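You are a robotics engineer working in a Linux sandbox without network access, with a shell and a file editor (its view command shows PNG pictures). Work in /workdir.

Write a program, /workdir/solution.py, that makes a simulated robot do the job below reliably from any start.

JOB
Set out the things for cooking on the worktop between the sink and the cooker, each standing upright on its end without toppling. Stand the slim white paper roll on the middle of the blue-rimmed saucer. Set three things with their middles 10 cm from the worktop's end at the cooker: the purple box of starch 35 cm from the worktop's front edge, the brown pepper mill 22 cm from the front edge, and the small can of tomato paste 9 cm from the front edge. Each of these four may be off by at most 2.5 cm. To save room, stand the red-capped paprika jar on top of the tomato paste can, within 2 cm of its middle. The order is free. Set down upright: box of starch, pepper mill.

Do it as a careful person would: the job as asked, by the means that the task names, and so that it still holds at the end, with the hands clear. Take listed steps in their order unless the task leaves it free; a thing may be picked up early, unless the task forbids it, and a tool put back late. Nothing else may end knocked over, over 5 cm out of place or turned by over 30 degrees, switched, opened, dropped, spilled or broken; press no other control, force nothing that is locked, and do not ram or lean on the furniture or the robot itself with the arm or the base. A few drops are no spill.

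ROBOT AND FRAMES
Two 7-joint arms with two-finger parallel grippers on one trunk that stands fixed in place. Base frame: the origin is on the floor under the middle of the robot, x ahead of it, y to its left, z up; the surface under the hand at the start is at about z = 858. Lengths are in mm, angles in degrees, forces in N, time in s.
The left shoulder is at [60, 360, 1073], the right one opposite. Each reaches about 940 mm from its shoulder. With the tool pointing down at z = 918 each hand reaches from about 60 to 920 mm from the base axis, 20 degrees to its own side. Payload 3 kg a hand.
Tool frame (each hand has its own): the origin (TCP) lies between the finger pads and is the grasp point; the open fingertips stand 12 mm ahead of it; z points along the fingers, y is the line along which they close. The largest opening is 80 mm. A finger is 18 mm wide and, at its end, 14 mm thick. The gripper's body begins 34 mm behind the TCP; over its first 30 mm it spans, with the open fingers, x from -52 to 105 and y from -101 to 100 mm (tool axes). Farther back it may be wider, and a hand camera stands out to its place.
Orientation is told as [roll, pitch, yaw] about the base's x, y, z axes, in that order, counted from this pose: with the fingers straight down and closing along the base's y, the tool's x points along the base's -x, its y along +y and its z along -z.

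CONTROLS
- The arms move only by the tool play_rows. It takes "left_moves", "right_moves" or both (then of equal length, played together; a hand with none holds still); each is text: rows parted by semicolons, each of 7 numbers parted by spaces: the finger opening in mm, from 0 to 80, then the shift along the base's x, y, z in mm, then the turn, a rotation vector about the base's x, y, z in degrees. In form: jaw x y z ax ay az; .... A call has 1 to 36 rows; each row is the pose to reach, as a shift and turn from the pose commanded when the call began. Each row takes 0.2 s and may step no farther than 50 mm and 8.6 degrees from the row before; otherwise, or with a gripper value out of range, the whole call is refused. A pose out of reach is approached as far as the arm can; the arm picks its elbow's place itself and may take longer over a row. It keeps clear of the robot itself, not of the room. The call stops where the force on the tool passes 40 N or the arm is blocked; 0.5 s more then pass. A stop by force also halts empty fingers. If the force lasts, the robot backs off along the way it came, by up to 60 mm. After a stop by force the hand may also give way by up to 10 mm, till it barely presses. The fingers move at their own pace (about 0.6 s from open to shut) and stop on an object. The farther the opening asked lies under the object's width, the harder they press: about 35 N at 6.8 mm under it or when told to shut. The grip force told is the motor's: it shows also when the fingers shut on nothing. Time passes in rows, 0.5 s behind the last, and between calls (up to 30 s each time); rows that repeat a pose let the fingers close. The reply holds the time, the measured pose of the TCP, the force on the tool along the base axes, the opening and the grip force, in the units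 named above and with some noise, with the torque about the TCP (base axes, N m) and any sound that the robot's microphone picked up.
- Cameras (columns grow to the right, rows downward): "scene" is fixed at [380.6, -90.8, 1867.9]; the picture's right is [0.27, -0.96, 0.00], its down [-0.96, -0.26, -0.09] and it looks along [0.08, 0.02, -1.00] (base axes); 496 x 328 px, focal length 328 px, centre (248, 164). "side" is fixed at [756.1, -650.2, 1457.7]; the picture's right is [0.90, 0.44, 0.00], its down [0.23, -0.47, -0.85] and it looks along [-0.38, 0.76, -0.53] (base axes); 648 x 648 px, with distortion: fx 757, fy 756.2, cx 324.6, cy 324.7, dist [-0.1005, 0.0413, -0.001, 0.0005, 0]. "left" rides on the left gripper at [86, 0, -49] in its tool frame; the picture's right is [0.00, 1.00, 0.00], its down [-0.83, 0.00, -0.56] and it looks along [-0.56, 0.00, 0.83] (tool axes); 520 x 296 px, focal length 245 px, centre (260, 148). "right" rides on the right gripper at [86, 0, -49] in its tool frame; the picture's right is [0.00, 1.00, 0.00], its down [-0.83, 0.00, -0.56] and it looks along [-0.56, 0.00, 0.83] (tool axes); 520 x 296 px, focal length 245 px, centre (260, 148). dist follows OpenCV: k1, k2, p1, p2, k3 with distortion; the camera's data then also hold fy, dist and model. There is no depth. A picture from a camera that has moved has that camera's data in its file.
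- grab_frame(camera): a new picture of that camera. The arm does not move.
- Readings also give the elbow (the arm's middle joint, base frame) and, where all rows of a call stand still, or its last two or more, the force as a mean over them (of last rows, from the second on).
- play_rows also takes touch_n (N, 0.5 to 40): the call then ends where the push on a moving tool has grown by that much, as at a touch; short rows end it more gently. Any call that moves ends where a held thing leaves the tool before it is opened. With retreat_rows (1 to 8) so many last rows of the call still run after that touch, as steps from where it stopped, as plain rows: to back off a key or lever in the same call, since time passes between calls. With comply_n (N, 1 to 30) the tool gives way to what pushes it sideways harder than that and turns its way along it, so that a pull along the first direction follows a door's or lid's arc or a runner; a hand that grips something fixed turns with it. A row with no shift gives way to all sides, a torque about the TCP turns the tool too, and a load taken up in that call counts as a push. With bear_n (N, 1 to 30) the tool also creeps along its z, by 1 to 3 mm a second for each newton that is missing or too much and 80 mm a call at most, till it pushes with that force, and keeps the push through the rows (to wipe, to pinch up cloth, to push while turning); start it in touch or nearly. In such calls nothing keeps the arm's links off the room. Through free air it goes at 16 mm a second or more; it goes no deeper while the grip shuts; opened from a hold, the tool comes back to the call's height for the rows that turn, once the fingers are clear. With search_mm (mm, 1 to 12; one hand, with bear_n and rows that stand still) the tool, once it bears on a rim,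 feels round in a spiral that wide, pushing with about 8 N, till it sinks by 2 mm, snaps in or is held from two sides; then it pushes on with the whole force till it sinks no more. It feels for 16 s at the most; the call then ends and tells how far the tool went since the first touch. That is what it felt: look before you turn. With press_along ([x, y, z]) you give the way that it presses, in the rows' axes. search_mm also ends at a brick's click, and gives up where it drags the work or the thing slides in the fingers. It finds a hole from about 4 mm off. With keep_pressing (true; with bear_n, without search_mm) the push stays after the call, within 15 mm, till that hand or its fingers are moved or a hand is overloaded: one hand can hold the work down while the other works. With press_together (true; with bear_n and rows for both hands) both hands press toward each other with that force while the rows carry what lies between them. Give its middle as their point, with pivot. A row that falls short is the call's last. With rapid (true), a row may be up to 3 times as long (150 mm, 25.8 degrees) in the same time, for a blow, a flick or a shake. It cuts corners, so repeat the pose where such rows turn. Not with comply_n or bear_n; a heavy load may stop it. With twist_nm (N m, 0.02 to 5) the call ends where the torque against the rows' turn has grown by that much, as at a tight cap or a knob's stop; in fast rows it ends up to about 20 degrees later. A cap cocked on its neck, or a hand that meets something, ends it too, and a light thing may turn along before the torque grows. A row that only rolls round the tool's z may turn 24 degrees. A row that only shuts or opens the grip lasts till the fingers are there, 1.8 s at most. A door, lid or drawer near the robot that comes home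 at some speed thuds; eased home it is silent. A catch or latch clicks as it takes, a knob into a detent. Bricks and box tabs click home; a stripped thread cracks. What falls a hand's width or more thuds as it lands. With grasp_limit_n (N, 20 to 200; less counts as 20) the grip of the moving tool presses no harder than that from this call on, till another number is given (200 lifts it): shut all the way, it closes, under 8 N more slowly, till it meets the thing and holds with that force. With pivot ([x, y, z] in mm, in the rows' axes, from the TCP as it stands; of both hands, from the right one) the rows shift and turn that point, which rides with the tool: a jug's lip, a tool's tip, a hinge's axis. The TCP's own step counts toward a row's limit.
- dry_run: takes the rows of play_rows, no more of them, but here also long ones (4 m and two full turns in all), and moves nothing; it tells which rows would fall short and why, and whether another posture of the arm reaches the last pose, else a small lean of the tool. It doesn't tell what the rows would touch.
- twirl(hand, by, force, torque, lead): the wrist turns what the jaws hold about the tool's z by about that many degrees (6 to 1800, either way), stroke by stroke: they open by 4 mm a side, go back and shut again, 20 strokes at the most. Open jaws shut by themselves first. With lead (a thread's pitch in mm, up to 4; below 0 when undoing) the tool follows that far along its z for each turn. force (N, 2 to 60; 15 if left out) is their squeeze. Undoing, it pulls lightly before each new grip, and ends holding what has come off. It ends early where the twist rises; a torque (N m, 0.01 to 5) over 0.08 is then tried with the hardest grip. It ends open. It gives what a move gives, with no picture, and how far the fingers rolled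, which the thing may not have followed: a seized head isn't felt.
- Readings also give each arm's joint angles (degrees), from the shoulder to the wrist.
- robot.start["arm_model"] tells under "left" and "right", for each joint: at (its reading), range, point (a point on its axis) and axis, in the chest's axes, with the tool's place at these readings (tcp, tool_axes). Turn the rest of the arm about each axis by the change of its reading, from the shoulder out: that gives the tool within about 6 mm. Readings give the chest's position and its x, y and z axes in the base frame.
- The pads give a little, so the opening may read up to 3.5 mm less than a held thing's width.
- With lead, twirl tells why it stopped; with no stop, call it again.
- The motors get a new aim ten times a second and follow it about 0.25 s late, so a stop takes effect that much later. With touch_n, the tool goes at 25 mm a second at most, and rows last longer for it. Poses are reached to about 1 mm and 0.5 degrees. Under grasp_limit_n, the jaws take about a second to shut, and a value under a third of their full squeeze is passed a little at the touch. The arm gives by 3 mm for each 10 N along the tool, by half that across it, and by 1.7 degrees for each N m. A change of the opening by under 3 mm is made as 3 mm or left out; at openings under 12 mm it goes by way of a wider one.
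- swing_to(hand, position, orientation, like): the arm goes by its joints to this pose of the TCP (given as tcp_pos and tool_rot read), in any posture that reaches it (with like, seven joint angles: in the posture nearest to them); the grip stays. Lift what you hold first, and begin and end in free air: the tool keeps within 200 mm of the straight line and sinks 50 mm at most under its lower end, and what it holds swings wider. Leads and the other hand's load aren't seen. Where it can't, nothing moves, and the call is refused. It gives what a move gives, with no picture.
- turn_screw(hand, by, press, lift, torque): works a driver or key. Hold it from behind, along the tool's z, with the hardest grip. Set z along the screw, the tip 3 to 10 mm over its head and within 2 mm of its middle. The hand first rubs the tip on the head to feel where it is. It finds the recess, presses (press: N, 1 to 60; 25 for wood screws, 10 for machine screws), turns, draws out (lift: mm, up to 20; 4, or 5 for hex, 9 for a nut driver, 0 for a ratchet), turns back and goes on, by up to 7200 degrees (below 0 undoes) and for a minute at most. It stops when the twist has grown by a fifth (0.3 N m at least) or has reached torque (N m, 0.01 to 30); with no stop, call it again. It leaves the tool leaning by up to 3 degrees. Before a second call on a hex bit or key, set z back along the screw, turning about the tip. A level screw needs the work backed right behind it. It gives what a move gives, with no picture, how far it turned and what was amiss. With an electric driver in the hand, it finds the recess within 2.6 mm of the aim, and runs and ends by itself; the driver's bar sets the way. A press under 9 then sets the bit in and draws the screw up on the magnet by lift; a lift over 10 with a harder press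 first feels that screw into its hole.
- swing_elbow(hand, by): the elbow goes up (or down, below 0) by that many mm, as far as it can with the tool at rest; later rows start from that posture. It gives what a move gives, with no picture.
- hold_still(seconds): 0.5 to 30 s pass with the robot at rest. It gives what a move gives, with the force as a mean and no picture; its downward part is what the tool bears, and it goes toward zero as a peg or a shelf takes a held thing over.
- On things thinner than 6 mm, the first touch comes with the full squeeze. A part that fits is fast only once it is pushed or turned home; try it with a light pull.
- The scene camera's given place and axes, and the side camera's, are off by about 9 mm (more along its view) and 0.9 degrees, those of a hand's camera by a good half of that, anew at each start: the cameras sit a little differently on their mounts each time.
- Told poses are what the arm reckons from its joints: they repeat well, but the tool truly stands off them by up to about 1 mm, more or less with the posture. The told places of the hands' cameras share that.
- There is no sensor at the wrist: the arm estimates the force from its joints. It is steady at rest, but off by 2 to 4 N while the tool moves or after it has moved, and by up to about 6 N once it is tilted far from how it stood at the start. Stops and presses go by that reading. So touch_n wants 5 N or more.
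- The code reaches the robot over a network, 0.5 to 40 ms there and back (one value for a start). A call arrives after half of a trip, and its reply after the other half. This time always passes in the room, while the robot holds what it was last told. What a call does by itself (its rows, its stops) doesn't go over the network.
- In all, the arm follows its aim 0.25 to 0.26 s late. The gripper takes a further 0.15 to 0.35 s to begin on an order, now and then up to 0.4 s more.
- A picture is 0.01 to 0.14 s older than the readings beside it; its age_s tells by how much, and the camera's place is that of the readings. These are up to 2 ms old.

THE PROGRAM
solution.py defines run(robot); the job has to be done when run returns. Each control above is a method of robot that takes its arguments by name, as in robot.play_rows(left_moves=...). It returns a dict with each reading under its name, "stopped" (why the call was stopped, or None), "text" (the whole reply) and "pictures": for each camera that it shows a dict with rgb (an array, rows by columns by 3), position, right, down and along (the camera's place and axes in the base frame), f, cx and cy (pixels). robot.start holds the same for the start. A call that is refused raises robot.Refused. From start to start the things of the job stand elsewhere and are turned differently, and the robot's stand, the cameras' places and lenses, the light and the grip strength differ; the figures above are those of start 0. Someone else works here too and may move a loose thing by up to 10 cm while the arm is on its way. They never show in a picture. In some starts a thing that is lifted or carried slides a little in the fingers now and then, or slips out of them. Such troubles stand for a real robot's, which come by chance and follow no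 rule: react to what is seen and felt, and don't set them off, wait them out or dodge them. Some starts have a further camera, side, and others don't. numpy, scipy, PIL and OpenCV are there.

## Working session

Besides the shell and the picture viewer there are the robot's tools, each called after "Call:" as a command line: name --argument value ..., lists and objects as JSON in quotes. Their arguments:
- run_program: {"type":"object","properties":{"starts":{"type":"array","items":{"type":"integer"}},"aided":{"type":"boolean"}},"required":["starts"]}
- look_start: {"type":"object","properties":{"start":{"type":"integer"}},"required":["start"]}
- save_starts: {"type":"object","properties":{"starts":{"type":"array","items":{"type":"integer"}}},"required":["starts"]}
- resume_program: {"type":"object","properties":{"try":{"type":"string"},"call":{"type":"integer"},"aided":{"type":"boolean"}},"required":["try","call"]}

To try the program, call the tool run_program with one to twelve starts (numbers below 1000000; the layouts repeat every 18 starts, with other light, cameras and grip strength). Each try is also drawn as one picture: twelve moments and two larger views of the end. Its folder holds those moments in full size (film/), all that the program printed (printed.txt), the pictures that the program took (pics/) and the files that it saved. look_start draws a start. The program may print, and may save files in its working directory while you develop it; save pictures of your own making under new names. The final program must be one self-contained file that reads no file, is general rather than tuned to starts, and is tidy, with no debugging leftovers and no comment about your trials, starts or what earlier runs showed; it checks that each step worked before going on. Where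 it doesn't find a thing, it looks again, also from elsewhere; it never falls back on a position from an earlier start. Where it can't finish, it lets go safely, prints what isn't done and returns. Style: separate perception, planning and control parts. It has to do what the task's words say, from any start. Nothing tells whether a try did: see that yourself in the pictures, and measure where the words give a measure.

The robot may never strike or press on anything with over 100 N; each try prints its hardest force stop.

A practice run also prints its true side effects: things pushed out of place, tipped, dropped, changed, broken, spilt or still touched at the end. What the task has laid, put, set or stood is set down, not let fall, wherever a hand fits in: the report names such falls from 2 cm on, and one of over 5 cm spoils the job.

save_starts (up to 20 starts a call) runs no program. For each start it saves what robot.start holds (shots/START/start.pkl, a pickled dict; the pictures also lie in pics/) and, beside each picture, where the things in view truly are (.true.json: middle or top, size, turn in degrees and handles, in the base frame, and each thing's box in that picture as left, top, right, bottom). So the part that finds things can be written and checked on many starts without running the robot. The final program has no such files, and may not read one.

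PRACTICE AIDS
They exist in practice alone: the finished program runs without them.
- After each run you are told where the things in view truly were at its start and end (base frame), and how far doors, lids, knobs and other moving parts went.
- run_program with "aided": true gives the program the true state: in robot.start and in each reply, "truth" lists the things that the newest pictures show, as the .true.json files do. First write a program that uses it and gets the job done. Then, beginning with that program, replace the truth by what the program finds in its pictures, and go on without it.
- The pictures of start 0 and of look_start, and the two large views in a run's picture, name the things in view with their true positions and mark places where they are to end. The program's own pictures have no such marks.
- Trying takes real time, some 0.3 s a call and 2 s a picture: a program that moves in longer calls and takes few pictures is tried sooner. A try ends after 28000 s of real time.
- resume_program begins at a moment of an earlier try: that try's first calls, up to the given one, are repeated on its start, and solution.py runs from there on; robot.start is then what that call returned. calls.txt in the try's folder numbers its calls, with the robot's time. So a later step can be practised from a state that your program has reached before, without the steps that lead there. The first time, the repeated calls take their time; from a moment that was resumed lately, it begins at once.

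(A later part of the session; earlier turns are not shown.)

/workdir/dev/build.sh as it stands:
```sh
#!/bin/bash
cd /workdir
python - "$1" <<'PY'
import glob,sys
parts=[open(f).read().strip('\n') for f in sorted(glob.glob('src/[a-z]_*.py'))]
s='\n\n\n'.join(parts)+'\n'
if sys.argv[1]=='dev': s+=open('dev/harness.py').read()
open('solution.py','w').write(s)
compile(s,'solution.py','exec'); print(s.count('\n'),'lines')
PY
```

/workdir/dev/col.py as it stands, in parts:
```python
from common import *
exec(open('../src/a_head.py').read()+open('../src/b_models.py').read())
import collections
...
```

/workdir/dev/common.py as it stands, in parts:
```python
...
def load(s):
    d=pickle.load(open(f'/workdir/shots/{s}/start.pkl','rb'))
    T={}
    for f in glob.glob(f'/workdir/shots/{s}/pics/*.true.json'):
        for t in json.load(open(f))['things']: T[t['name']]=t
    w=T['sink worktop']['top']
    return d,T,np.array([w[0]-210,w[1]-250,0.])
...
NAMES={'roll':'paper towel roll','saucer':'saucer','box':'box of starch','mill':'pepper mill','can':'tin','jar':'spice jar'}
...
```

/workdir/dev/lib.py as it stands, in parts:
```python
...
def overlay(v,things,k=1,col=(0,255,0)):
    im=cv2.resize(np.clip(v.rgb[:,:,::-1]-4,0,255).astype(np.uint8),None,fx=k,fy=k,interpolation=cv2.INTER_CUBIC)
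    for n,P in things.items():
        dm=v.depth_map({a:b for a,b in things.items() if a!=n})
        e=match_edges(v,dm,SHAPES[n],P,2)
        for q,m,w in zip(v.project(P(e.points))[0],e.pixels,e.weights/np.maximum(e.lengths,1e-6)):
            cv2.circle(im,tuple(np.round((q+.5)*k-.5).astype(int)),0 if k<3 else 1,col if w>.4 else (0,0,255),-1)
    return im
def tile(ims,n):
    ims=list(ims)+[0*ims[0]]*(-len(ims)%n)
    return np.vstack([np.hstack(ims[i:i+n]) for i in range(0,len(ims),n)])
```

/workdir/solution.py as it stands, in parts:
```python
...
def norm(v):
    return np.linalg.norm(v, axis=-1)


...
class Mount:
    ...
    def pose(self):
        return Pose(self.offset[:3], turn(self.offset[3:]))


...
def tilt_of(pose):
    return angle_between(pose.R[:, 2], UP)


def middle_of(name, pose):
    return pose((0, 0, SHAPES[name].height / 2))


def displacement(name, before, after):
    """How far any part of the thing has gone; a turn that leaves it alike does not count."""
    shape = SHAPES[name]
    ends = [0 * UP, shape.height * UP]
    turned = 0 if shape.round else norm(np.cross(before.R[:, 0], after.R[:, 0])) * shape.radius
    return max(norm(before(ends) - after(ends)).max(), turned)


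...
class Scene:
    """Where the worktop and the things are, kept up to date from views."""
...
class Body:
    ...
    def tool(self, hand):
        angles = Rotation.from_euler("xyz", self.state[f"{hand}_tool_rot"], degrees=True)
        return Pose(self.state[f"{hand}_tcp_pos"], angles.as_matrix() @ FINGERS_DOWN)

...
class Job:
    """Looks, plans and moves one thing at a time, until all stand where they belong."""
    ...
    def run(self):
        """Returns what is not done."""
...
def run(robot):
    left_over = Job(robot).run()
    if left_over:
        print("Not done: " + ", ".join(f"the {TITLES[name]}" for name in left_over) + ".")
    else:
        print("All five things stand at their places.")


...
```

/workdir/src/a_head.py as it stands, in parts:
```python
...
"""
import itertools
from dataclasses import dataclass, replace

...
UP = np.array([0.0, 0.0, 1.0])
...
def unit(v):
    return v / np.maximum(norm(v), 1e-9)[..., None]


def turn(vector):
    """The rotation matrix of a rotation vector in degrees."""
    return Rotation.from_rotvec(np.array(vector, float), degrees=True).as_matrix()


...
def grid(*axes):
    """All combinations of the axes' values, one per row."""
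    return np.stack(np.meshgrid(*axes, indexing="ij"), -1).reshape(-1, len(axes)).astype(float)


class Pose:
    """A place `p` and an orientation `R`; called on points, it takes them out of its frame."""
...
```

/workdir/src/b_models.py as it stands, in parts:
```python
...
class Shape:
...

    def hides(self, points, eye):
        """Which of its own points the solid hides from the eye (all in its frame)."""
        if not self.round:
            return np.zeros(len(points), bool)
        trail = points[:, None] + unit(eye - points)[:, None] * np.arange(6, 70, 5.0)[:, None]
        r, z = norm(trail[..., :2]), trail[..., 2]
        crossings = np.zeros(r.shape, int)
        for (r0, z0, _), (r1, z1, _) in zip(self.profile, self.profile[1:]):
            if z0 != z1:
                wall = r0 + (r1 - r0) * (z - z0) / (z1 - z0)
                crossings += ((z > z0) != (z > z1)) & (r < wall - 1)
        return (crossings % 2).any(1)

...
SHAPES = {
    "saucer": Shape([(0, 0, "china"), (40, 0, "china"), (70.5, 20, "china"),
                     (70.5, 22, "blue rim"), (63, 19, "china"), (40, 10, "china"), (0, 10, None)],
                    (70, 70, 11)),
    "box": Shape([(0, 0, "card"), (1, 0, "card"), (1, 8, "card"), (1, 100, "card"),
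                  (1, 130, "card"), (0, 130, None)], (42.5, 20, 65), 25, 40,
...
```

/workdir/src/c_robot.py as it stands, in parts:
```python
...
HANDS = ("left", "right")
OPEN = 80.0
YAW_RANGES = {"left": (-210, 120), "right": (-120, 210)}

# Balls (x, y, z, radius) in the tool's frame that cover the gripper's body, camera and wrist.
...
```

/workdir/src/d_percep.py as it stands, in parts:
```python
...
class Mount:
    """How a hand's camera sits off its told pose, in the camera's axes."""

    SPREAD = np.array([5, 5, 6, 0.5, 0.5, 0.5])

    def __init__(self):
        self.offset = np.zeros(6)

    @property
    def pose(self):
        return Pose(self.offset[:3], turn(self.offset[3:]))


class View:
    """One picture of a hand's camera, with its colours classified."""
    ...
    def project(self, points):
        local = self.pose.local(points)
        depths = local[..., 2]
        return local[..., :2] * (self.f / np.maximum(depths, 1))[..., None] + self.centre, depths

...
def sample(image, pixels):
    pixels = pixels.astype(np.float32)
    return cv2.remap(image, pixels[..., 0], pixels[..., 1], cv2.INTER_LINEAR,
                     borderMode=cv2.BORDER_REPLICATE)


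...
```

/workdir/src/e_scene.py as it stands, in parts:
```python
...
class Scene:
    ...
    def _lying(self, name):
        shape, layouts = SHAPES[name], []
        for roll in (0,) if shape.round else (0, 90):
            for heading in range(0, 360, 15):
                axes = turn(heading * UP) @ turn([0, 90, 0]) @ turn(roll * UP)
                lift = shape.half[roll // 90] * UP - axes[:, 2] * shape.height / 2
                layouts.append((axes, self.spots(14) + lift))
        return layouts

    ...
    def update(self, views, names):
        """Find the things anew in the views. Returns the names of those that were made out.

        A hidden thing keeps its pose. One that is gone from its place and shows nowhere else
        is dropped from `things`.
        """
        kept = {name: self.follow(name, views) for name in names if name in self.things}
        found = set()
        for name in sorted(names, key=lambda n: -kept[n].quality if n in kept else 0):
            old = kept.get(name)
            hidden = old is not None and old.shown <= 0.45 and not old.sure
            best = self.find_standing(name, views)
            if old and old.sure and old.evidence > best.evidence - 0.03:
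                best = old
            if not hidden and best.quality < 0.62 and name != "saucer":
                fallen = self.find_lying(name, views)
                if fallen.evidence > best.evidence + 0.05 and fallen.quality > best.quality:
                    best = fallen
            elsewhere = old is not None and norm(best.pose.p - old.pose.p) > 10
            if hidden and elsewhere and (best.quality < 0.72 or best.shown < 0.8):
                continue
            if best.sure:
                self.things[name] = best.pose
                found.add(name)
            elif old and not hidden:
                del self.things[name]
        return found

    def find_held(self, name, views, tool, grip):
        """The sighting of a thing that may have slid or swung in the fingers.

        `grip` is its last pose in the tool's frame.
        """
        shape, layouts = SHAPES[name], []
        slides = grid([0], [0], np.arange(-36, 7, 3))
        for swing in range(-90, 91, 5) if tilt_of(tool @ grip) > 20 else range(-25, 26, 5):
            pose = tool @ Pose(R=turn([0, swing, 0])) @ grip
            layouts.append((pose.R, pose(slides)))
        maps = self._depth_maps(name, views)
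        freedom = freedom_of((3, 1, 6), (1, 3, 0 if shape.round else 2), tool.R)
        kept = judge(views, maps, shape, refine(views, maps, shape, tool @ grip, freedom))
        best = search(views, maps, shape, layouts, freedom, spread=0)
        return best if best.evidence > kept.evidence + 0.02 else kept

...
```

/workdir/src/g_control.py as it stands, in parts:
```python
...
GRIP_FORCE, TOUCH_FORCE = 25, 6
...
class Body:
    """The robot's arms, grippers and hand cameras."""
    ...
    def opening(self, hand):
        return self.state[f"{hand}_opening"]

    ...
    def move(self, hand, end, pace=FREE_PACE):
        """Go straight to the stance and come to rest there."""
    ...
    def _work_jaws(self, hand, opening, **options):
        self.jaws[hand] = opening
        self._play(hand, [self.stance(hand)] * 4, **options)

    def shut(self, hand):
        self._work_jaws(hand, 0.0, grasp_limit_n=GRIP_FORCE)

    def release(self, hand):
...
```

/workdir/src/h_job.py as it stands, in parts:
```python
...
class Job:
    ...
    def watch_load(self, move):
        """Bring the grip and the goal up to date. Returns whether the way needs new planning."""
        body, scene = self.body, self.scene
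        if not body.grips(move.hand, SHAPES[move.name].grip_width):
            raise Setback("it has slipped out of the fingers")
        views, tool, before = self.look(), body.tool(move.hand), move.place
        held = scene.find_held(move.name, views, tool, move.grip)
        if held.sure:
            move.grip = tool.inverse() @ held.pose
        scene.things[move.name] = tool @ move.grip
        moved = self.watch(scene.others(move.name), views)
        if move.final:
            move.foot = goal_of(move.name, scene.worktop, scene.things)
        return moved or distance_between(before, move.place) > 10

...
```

```bash
cd /workdir; cat > dev/replay.py <<'EOF'
"""Replay a logged run with its own solution.py (or the current sources) and trace perception."""
import sys,pickle,glob,time,os
import numpy as np,cv2
from common import NAMES
np.set_printoptions(precision=1,suppress=True,linewidth=220)
class Replay:
    class Refused(Exception): pass
    def __init__(s,d):
        s.log=pickle.load(open(d+'/log.pkl','rb')); s.start=s.log[0][2]; s.k=0; s.truth={}; s.note(s.start)
    def note(s,r):
        for t in r.get('truth',[]): s.truth[t['name']]=t
    def __getattr__(s,name):
        def call(**kw):
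            s.k+=1
            if s.k>=len(s.log): raise SystemExit('log ends')
            n,k0,r=s.log[s.k]
            if n!=name: raise SystemExit(f'diverged at {s.k}: {name} vs {n}')
            if isinstance(r,str): raise s.Refused(r)
            r=dict(r); r['pictures']={c:{**p,'rgb':cv2.imdecode(p['rgb'],1)} for c,p in r['pictures'].items()}
            s.note(r)
            if r.get('stopped') or 'touch_n' in kw or 'grasp_limit_n' in kw:
                h=[k for k in kw if k.endswith('_moves')][0][:-6]
                print(f"  [{s.k}] {h} {[k for k in kw if not k.endswith('moves')]} pos {np.array(r[h+'_tcp_pos'])} F {np.array(r[h+'_ft_force'])} open {r[h+'_opening']} grip {r[h+'_grip_force']} stopped: {r['stopped']}")
            return r
        return call
def load_code(d,current=False):
    src=''.join(open(f).read() for f in sorted(glob.glob('/workdir/src/[a-z]_*.py'))) if current else open(d+'/solution.py').read().split('# ---- development harness')[0]
    G={'__name__':'sol'}
    import types; m=types.ModuleType('sol'); sys.modules['sol']=m
    exec(src,m.__dict__); return m
if __name__=='__main__':
    d=sys.argv[1]; S=load_code(d,'cur' in sys.argv); R=Replay(d); verbose='v' in sys.argv
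    def err(n,P):
        t=R.truth.get(NAMES[n])
        return None if t is None else S.middle_of(n,P)-t['centre']
    up=S.Scene.update
    def update(self,views,names):
        names=list(names); old=dict(self.things)
        f=up(self,views,names); out=[]
        for n in names:
            if n not in self.things: out.append(f'{n}:LOST'); continue
            e=err(n,self.things[n]); e=np.linalg.norm(e) if e is not None else np.nan
            mv=S.displacement(n,old[n],self.things[n]) if n in old else np.nan
            if verbose or e>4 or mv>4: out.append(f"{n}:{'' if n in f else 'hidden '}e{e:.0f} mv{mv:.0f} tilt{S.tilt_of(self.things[n]):.0f}")
        if out: print(f'[{R.k}]',len(views),'; '.join(out))
        return f
    S.Scene.update=update
    fh=S.Scene.find_held
    def find_held(self,name,views,tool,grip):
        g=fh(self,name,views,tool,grip); t=R.truth.get(NAMES[name],{})
        print(f'[{R.k}] held {name} q{g.quality:.2f} s{g.shown:.1f} err {err(name,g.pose)} tilt {S.tilt_of(g.pose):.1f}; kept err {err(name,tool@grip)} true tilt {t.get("tilt")} foot z {g.pose.p[2]:.0f}')
        return g
    S.Scene.find_held=find_held
    at=S.Job.attempt
    def attempt(self,m):
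        print(f'== [{R.k}] {m.name} {m.hand} pick {m.pick} place {m.place} final {m.final}'); at(self,m)
    S.Job.attempt=attempt
    S.run(R)
EOF
cd dev; OMP_NUM_THREADS=1 python replay.py ../runs/004_start0
```

```text
== [30] can left pick [401.  -52.7 913.  -15.    0. ] place [ 378. -220.  913.    0.   -0.] final True
  [48] left ['touch_n'] pos [401.5 -53.8 912.7] F [-1.3 -0.7  2.7] open 80.0 grip 0.1 stopped: None
[50] 2 can:LOST
Setback with the tomato paste can: it is not between the fingers.
== [57] can left pick [400.2 -53.3 913.  -15.    0. ] place [ 378. -220.  913.    0.   -0.] final True
  [75] left ['touch_n'] pos [400.9 -53.4 913. ] F [-1.  -1.1  2.8] open 80.0 grip 0.0 stopped: None
  [78] left ['grasp_limit_n'] pos [400.8 -53.2 912.9] F [ 0.1  0.2 -0.6] open 53.9 grip 19.6 stopped: None
[81] held can q0.53 s1.0 err [-0.8 -0.3  2.3] tilt 1.7; kept err [-0.3 -0.4  0.6] true tilt 0 foot z 895
[84] held can q0.58 s0.8 err [-0.3 -0.4  2.2] tilt 0.2; kept err [-0.2 -0.   2.7] true tilt 1 foot z 893
[87] held can q0.64 s1.0 err [-0.  -0.4  2.1] tilt 0.7; kept err [-0.6 -0.5  2.4] true tilt 2 foot z 894
  [89] left ['touch_n'] pos [ 378.3 -219.3  913.4] F [ 0.7 -1.  -0.1] open 53.9 grip 20.8 stopped: stopped in row 15 (left hand): the force on the tool changed by as much as was asked; the commanded pose now lies on the row's line, as far along as the tool got
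[91] held can q0.64 s1.0 err [-0.3 -0.6  1.8] tilt 0.4; kept err [ 0.2 -0.6  1.3] true tilt 1 foot z 871
== [99] roll right pick [ 633.4 -185.4 1058.    15.     0. ] place [ 385.   129.9 1068.    30.    -0. ] final True
  [114] right ['touch_n'] pos [ 632.5 -184.8 1058.1] F [-2.3 -0.5  3.2] open 80.0 grip 0.1 stopped: None
  [117] right ['grasp_limit_n'] pos [ 632.6 -184.7 1058.4] F [-2.8 -0.7  2.5] open 51.0 grip 11.8 stopped: None
[120] held roll q0.64 s1.6 err [7.1 3.5 2.7] tilt 4.7; kept err [-2.2  1.3  2. ] true tilt 1 foot z 896
[123] held roll q0.55 s1.6 err [8.5 4.2 5. ] tilt 2.3; kept err [6.8 3.7 2.7] true tilt 2 foot z 897
[126] held roll q0.59 s1.6 err [6.5 4.5 4.9] tilt 1.4; kept err [7.7 5.2 5. ] true tilt 3 foot z 896
[129] held roll q0.59 s1.6 err [6.2 4.2 5.9] tilt 1.9; kept err [6.7 3.9 5.2] true tilt 4 foot z 918
[132] held roll q0.53 s1.6 err [5.5 4.7 7.5] tilt 1.2; kept err [5.6 4.8 5.6] true tilt 5 foot z 919
  [134] right ['touch_n'] pos [ 369.7  120.1 1067. ] F [-1.6  0.4  2. ] open 48.6 grip 21.3 stopped: stopped in row 19 (right hand): the force on the tool changed by as much as was asked; the commanded pose now lies on the row's line, as far along as the tool got
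[136] held roll q0.54 s1.6 err [6.  5.  6.4] tilt 0.9; kept err [6.5 4.9 7.4] true tilt 6 foot z 884
[140] 2 roll:e10 mv11 tilt0
[143] 2 roll:e4 mv5 tilt0
== [143] box right pick [580.3  39.2 974.   -0.4   0. ] place [ 638. -220.  974.    0.   -0.] final True
[150] 2 roll:e4 mv1 tilt0
[153] 2 roll:e5 mv1 tilt0
[156] 2 roll:e5 mv0 tilt0
[159] 2 roll:e5 mv0 tilt0
  [161] right ['touch_n'] pos [580.9  40.4 973.1] F [-2.2  0.   1.6] open 79.6 grip 0.1 stopped: None
  [164] right ['grasp_limit_n'] pos [580.9  40.3 973.4] F [-2.6 -0.1  1.6] open 39.2 grip 22.1 stopped: None
[167] held box q0.88 s1.6 err [0.9 0.2 0.6] tilt 0.8; kept err [ 0.9 -0.2  0.3] true tilt 1 foot z 894
[167] 2 roll:e5 mv0 tilt0
[170] held box q0.89 s1.6 err [1.2 0.2 0.3] tilt 0.9; kept err [1.  0.4 0.4] true tilt 1 foot z 893
[170] 2 roll:e5 mv0 tilt0
[173] held box q0.85 s1.6 err [ 0.8  0.9 -0.1] tilt 0.8; kept err [0.7 0.9 0.2] true tilt 1 foot z 894
[173] 2 roll:e5 mv0 tilt0
  [175] right ['touch_n'] pos [ 637.8 -220.1  973.8] F [-2.   0.4 -0.3] open 39.2 grip 22.4 stopped: stopped in row 17 (right hand): the force on the tool changed by as much as was asked; the commanded pose now lies on the row's line, as far along as the tool got
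[177] held box q0.83 s1.6 err [ 1.2 -0.1 -1.7] tilt 0.7; kept err [ 1.4 -0.1 -0.2] true tilt 1 foot z 867
[177] 2 roll:e5 mv0 tilt0
[181] 2 roll:e5 mv0 tilt0
[185] 2 roll:e4 mv2 tilt0
== [185] jar right pick [ 478.7 -139.7  938.    15.     0. ] place [ 377.6 -219.3 1008.    15.    -0. ] final True
[189] 2 roll:e4 mv1 tilt0
[192] 2 roll:e5 mv2 tilt0
[195] 2 roll:e5 mv0 tilt0
  [197] right ['touch_n'] pos [ 476.7 -139.   938.7] F [-1.   1.7  2.6] open 80.0 grip 0.1 stopped: None
  [200] right ['grasp_limit_n'] pos [ 476.7 -139.   938.7] F [-0.6  1.8  2.7] open 47.4 grip 8.6 stopped: None
[203] held jar q0.81 s0.6 err [-1.5  0.1  2.6] tilt 0.7; kept err [-1.7 -1.   1.4] true tilt 1 foot z 895
[203] 2 roll:e5 mv0 tilt0
[206] held jar q0.77 s1.1 err [-1.2  0.2  1.9] tilt 0.6; kept err [-1.4  0.4  2.5] true tilt 0 foot z 963
[206] 2 roll:e5 mv0 tilt0
[209] held jar q0.73 s1.3 err [-0.3  0.5  1. ] tilt 1.6; kept err [-1.6  0.1  3.3] true tilt 0 foot z 962
[209] 2 roll:e6 mv0 tilt0
  [211] right ['touch_n'] pos [ 374.2 -220.2 1009.8] F [-1.2  1.8 -0.6] open 46.8 grip 20.6 stopped: stopped in row 17 (right hand): the force on the tool changed by as much as was asked; the commanded pose now lies on the row's line, as far along as the tool got
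[213] held jar q0.72 s1.4 err [-0.2  0.1  0.2] tilt 2.5; kept err [-0.1  0.3  0.7] true tilt 0 foot z 939
[213] 2 roll:e6 mv0 tilt0
[217] 2 roll:e6 mv0 tilt0
[220] 2 roll:e4 mv2 tilt0
== [220] mill right pick [ 553.4  219.6 1023.    30.     8. ] place [ 508. -220. 1023.   30.    8.] final True
[227] 2 roll:e4 mv1 tilt0
[230] 2 roll:e4 mv0 tilt0
[233] 2 roll:e5 mv1 tilt0
[236] 2 roll:e5 mv0 tilt0
  [238] right ['touch_n'] pos [ 554.1  219.2 1023. ] F [ 0.1 -0.2  2. ] open 79.8 grip 0.1 stopped: None
  [241] right ['grasp_limit_n'] pos [ 554.1  219.3 1022.7] F [-0.8 -0.5  2.4] open 47.3 grip 21.6 stopped: None
[244] held mill q0.53 s1.7 err [ 2.5 -0.8 -0.2] tilt 0.6; kept err [ 1.8 -0.6  0. ] true tilt 1 foot z 894
[244] 2 roll:e5 mv0 tilt0
[247] held mill q0.79 s1.8 err [ 0.9 -1.2 -0.7] tilt 0.8; kept err [ 2.6 -1.   0.4] true tilt 1 foot z 892
[247] 2 roll:e5 mv0 tilt0
[250] held mill q0.78 s1.8 err [-0.9 -0.6  0.6] tilt 0.3; kept err [ 0.7 -1.3 -0.7] true tilt 1 foot z 895
[250] 2 roll:e6 mv0 tilt0
[253] held mill q0.76 s1.7 err [-2.7 -1.4  5. ] tilt 0.7; kept err [-2.5  0.  -2.6] true tilt 1 foot z 902
[253] 2 roll:e5 mv0 tilt0
[256] held mill q0.80 s1.7 err [-2.2 -0.4  2.6] tilt 1.2; kept err [-2.8 -0.8  4.2] true tilt 1 foot z 900
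[256] 2 roll:e5 mv0 tilt0
  [258] right ['touch_n'] pos [ 511.4 -218.3 1019.1] F [-0.8 -0.6  1.6] open 46.9 grip 20.2 stopped: stopped in row 15 (right hand): the force on the tool changed by as much as was asked; the commanded pose now lies on the row's line, as far along as the tool got
[260] held mill q0.73 s1.7 err [-3.4 -1.   2.8] tilt 0.9; kept err [-2.4 -0.6  3.1] true tilt 0 foot z 871
[260] 2 roll:e5 mv0 tilt0
[264] 2 roll:e5 mv0 tilt0
[267] 2 roll:e4 mv1 tilt0
All five things stand at their places.
```

```bash
cd /workdir/dev; cat > snap.py <<'EOF'
"""Replay a run and pickle what each perception call got, for offline work: snap.py rundir..."""
import sys,copy,io,contextlib
from replay import *
def snap(d):
    S=load_code(d); R=Replay(d); calls=[]; vs={}
    bv=S.Body.view
    def view(self,hand,worktop):
        v=bv(self,hand,worktop); v.k=R.k; v.hand=hand
        vs[R.k]=dict(hand=hand,balls=v.robot_balls,worktop=(worktop.p.copy(),worktop.R.copy()))
        return v
    S.Body.view=view
    def rec(kind,self,views,**kw):
        calls.append(dict(kind=kind,k=R.k,views=[v.k for v in views],mounts={v.hand:v.mount.offset.copy() for v in views},
          things={n:(P.p.copy(),P.R.copy()) for n,P in self.things.items()},worktop=(self.worktop.p.copy(),self.worktop.R.copy()),truth=copy.deepcopy(R.truth),**kw))
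    up=S.Scene.update
    def update(self,views,names):
        names=list(names); rec('update',self,views,names=names); return up(self,views,names)
    S.Scene.update=update
    fh=S.Scene.find_held
    def find_held(self,name,views,tool,grip):
        rec('held',self,views,name=name,tool=(tool.p,tool.R),grip=(grip.p,grip.R)); return fh(self,name,views,tool,grip)
    S.Scene.find_held=find_held
    with contextlib.redirect_stdout(io.StringIO()):
        try: S.run(R)
        except (SystemExit,Exception) as e: print(e,file=sys.stderr)
    pickle.dump((vs,calls),open(d+'/snap.pkl','wb'))
if __name__=='__main__':
    for d in sys.argv[1:]: snap(d)
EOF
cat >> lib.py <<'EOF'
class Snap:
    def __init__(s,d):
        s.log=pickle.load(open(d+'/log.pkl','rb')); s.vs,s.calls=pickle.load(open(d+'/snap.pkl','rb'))
    def call(s,k,kind=None): return [c for c in s.calls if c['k']==k and kind in (None,c['kind'])][0]
    def views(s,c):
        out=[]
        for k in c['views']:
            v=s.vs[k]; p=s.log[k][2]['pictures'][v['hand']]; m=Mount(); m.offset=c['mounts'][v['hand']]
            out.append(View({**p,'rgb':cv2.imdecode(p['rgb'],1)},m,v['balls'],Pose(*v['worktop'])(grid(range(30,480,10),range(20,520,10),[0]))))
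        return out
    def scene(s,c):
        sc=Scene(Pose(*c['worktop'])); sc.things={n:Pose(*P) for n,P in c['things'].items()}; return sc
def truepose(c,n):
    t=c['truth'][NAMES[n]]
    return Pose(np.array(t['centre'])-[0,0,SHAPES[n].height/2],turn(t.get('yaw',0)*UP))
EOF
OMP_NUM_THREADS=1 python snap.py ../runs/004_start0
cat > t6.py <<'EOF'
from lib import *
S=Snap('../runs/004_start0');ims=[]
for k in (50,120,244):
    c=S.call(k);vs=S.views(c);th={n:truepose(c,n) for n in SHAPES}
    ims+=[overlay(v,th,2) for v in vs]
print(c['truth']['pepper mill'])
cv2.imwrite('m1.png',tile(ims,2))
EOF
python t6.py
```

```text
{'name': 'pepper mill', 'centre': [552.0, 220.0, 984.0], 'size': [56.0, 56.0, 180.0], 'yaw': -90.0, 'tilt': 1, 'foot_top_z': [893.0, 1075.0]}
```

View /workdir/dev/m1.png

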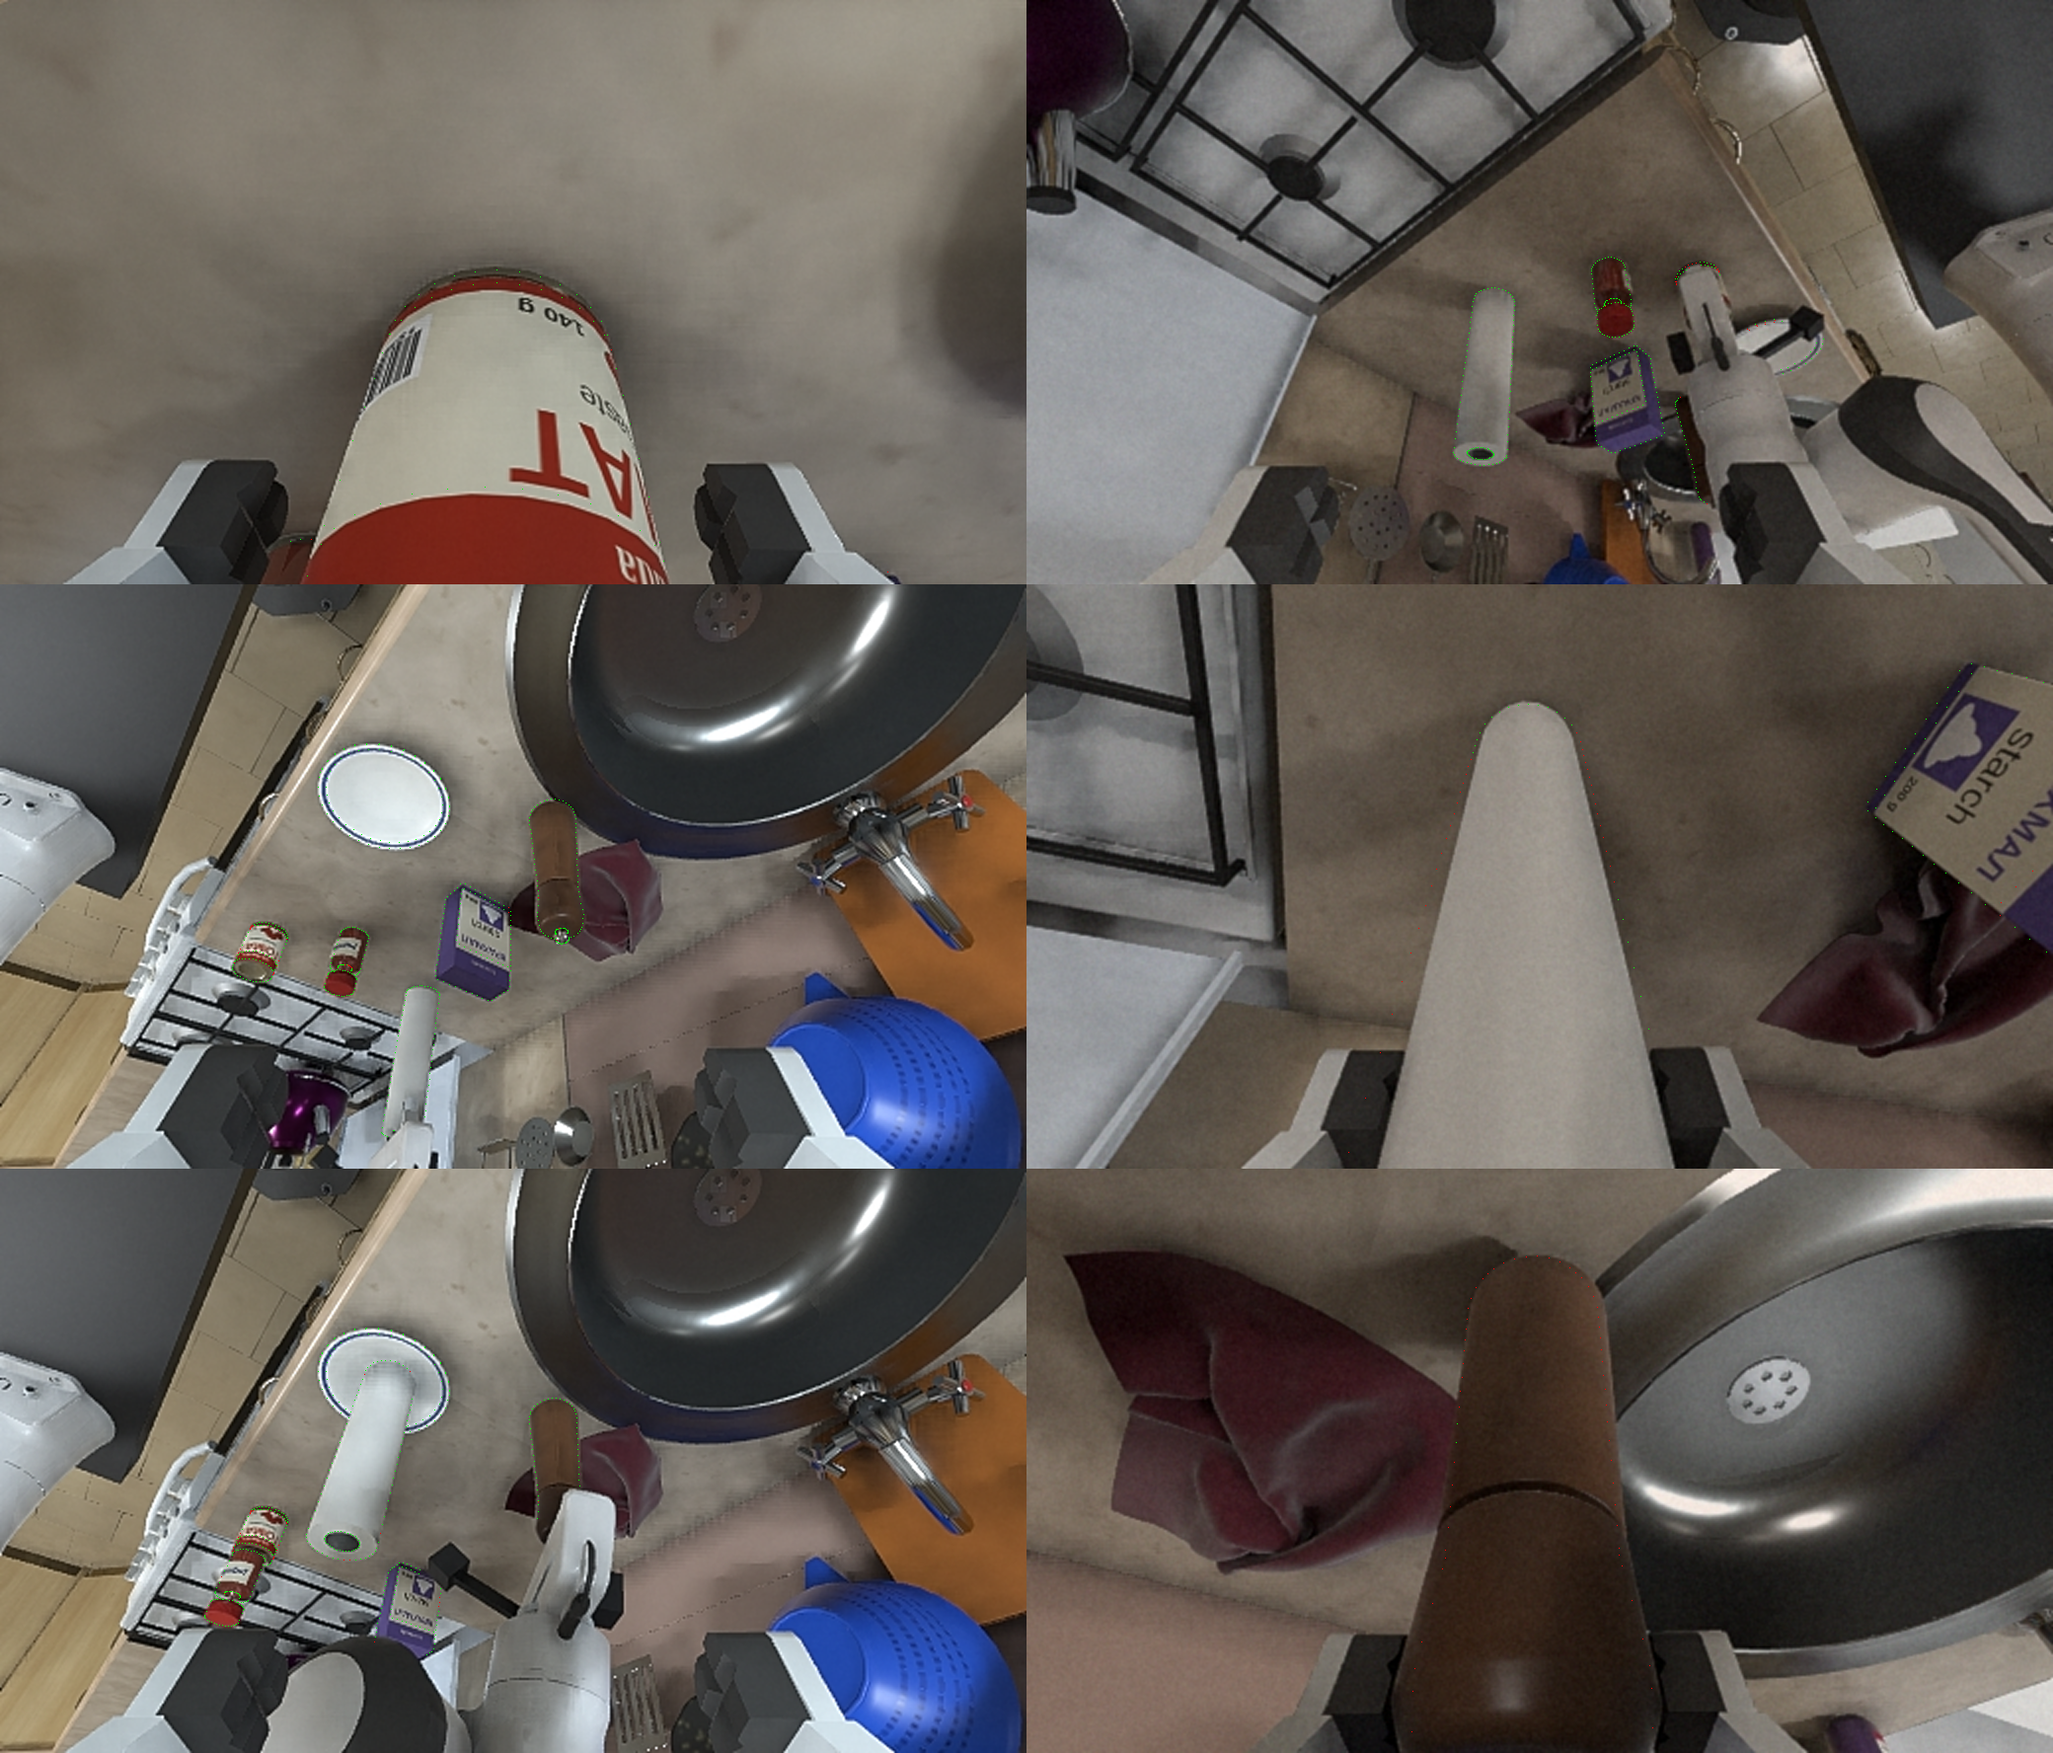

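```bash
cd /workdir/dev; cat > t7.py <<'EOF'
from lib import *
np.set_printoptions(precision=1,suppress=True,linewidth=200)
S=Snap('../runs/004_start0')
for k in (116,120,123,126):
    c=S.call(k);vs=S.views(c);P=truepose(c,'roll');v=vs[1]
    tool=Pose(*S.call(120,'held')['tool']) if k<=120 else Pose(*S.call(k,'held')['tool'])
    out=[]
    for z in (10,40,80,120,150,170):
        p=P((0,0,z)); d=unit(p-v.pose.p); side=tool.R[:,1]
        ys=np.arange(-45,45,0.2); px=v.project(p+ys[:,None]*side)[0]
        t=sample(v.tone,px[None])[0].mean(-1); g=np.abs(np.gradient(t))
        a,b=ys[np.argmax(g*(ys<-15)*(ys>-36))],ys[np.argmax(g*(ys>15)*(ys<36))]
        D=norm((p-v.pose.p)[:2]); w=(b-a)/2; out.append((z,round(w*D/np.hypot(D,w),1),round((a+b)/2,1)))
    print(k,out)
c=S.call(120);v=S.views(c)[0]
ims=[cv2.resize(overlay(S.views(S.call(k))[0],{},1)[120:296,130:330],None,fx=4,fy=4,interpolation=cv2.INTER_CUBIC) for k in (116,120,126)]
cv2.imwrite('m1.png',tile(ims,3))
EOF
python t7.py
```

```text
116 [(10, np.float64(28.4), np.float64(-0.1)), (40, np.float64(28.5), np.float64(-0.1)), (80, np.float64(28.5), np.float64(0.1)), (120, np.float64(28.3), np.float64(0.4)), (150, np.float64(28.4), np.float64(0.3)), (170, np.float64(28.2), np.float64(0.5))]
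120 [(10, np.float64(25.0), np.float64(-0.6)), (40, np.float64(24.9), np.float64(-0.3)), (80, np.float64(24.9), np.float64(0.3)), (120, np.float64(24.9), np.float64(0.9)), (150, np.float64(24.9), np.float64(1.1)), (170, np.float64(25.0), np.float64(1.4))]
123 [(10, np.float64(24.1), np.float64(-1.3)), (40, np.float64(24.6), np.float64(-0.1)), (80, np.float64(24.8), np.float64(0.1)), (120, np.float64(24.9), np.float64(0.9)), (150, np.float64(25.3), np.float64(1.5)), (170, np.float64(25.4), np.float64(1.8))]
126 [(10, np.float64(23.2), np.float64(-0.5)), (40, np.float64(24.1), np.float64(-0.5)), (80, np.float64(24.8), np.float64(0.2)), (120, np.float64(25.0), np.float64(0.9)), (150, np.float64(25.7), np.float64(1.1)), (170, np.float64(26.1), np.float64(1.3))]
```

```bash
cd /workdir; cat > dev/sub.py <<'EOF'
def sub(f,a,b,c=1):
    f='/workdir/src/'+f; s=open(f).read(); assert a in s,(f,a); open(f,'w').write(s.replace(a,b,c))
EOF
cd dev; python - <<'EOF'
from sub import sub
sub('a_head.py','import itertools\n','import copy\nimport itertools\n')
sub('b_models.py','''    def hides(self, points, eye):''','''    def squeezed(self, width):
        """The shape as it looks when the fingers press it to that width along its y."""
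        shape, scale = copy.copy(self), np.array([1, min(width / self.grip_width, 1), 1])
        shape.points, shape.areas = self.points * scale, self.areas / scale
        shape.edge_points, shape.edge_vectors = self.edge_points * scale, self.edge_vectors * scale
        return shape

    def hides(self, points, eye):''')
sub('e_scene.py','''    def find_held(self, name, views, tool, grip):''','''    def find_held(self, name, views, tool, grip, opening):''')
sub('e_scene.py','''        shape, layouts = SHAPES[name], []
        slides''','''        shape, layouts = SHAPES[name].squeezed(opening + PAD_GIVE), []
        if shape.round:
            across = unit(np.cross([0, 1, 0], grip.R[:, 2]))
            grip = Pose(grip.p, np.column_stack([across, np.cross(grip.R[:, 2], across), grip.R[:, 2]]))
        slides''')
sub('c_robot.py','OPEN = 80.0\n','OPEN = 80.0\nPAD_GIVE = 1.2  # by which the opening reads less than the width of a held thing\n')
sub('d_percep.py','''    @property
    def evidence(self):''','''    @property
    def plausible(self):
        return self.quality > 0.42 and self.shown > 0.3

    @property
    def evidence(self):''')
sub('e_scene.py','if old and old.sure and old.evidence','if old and old.plausible and old.evidence')
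sub('e_scene.py','''            if best.sure:
                self.things''','''            if best.sure or best is old:
                self.things''')
sub('h_job.py','''        held = scene.find_held(move.name, views, tool, move.grip)
        if held.sure:
''','''        held = scene.find_held(move.name, views, tool, move.grip, body.opening(move.hand))
        if held.sure and displacement(move.name, tool @ move.grip, held.pose) > 5:
''')
sub('g_control.py','''        self._work_jaws(hand, 0.0, grasp_limit_n=GRIP_FORCE)
''','''        """Shut the fingers and wait till they press steadily."""
        for _ in range(4):
            before = self.opening(hand)
            self._work_jaws(hand, 0.0, grasp_limit_n=GRIP_FORCE)
            if abs(self.opening(hand) - before) < 3 and self.state[f"{hand}_grip_force"] > 12:
                return
''')
for f in ('replay.py','snap.py'):
    s=open(f).read().replace('views,tool,grip)','views,tool,grip,*a)').replace('grip=(grip.p,grip.R))','grip=(grip.p,grip.R),args=a)'); open(f,'w').write(s)
EOF
cat > t8.py <<'EOF'
from lib import *
np.set_printoptions(precision=1,suppress=True,linewidth=200)
S=Snap('../runs/004_start0')
g=Pose(*S.call(120,'held')['grip'])
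for k in (120,123,126,129,132,136):
    c=S.call(k,'held');vs=S.views(c);sc=S.scene(c);t=Pose(*c['tool'])
    h=sc.find_held('roll',vs,t,g,48.6);T=c['truth'][NAMES['roll']]
    print(k,round(h.quality,2),middle_of('roll',h.pose)-T['centre'],round(tilt_of(h.pose),1),T['tilt'],round(displacement('roll',t@g,h.pose),1))
EOF
OMP_NUM_THREADS=1 python t8.py; ./build.sh dev
```

```text
120 0.88 [-0.7 -0.2  3.1] 0.7 1 2.9
123 0.73 [-1.1  0.1  3.4] 1.3 2 2.3
126 0.81 [-0.5 -0.6  2.2] 3.1 3 3.1
129 0.83 [-0.6 -1.4  1.9] 3.3 4 2.5
132 0.82 [-0.5 -1.   1.3] 4.9 5 2.8
136 0.82 [ 0.4 -1.2  1.3] 5.6 6 3.1
1719 lines
```

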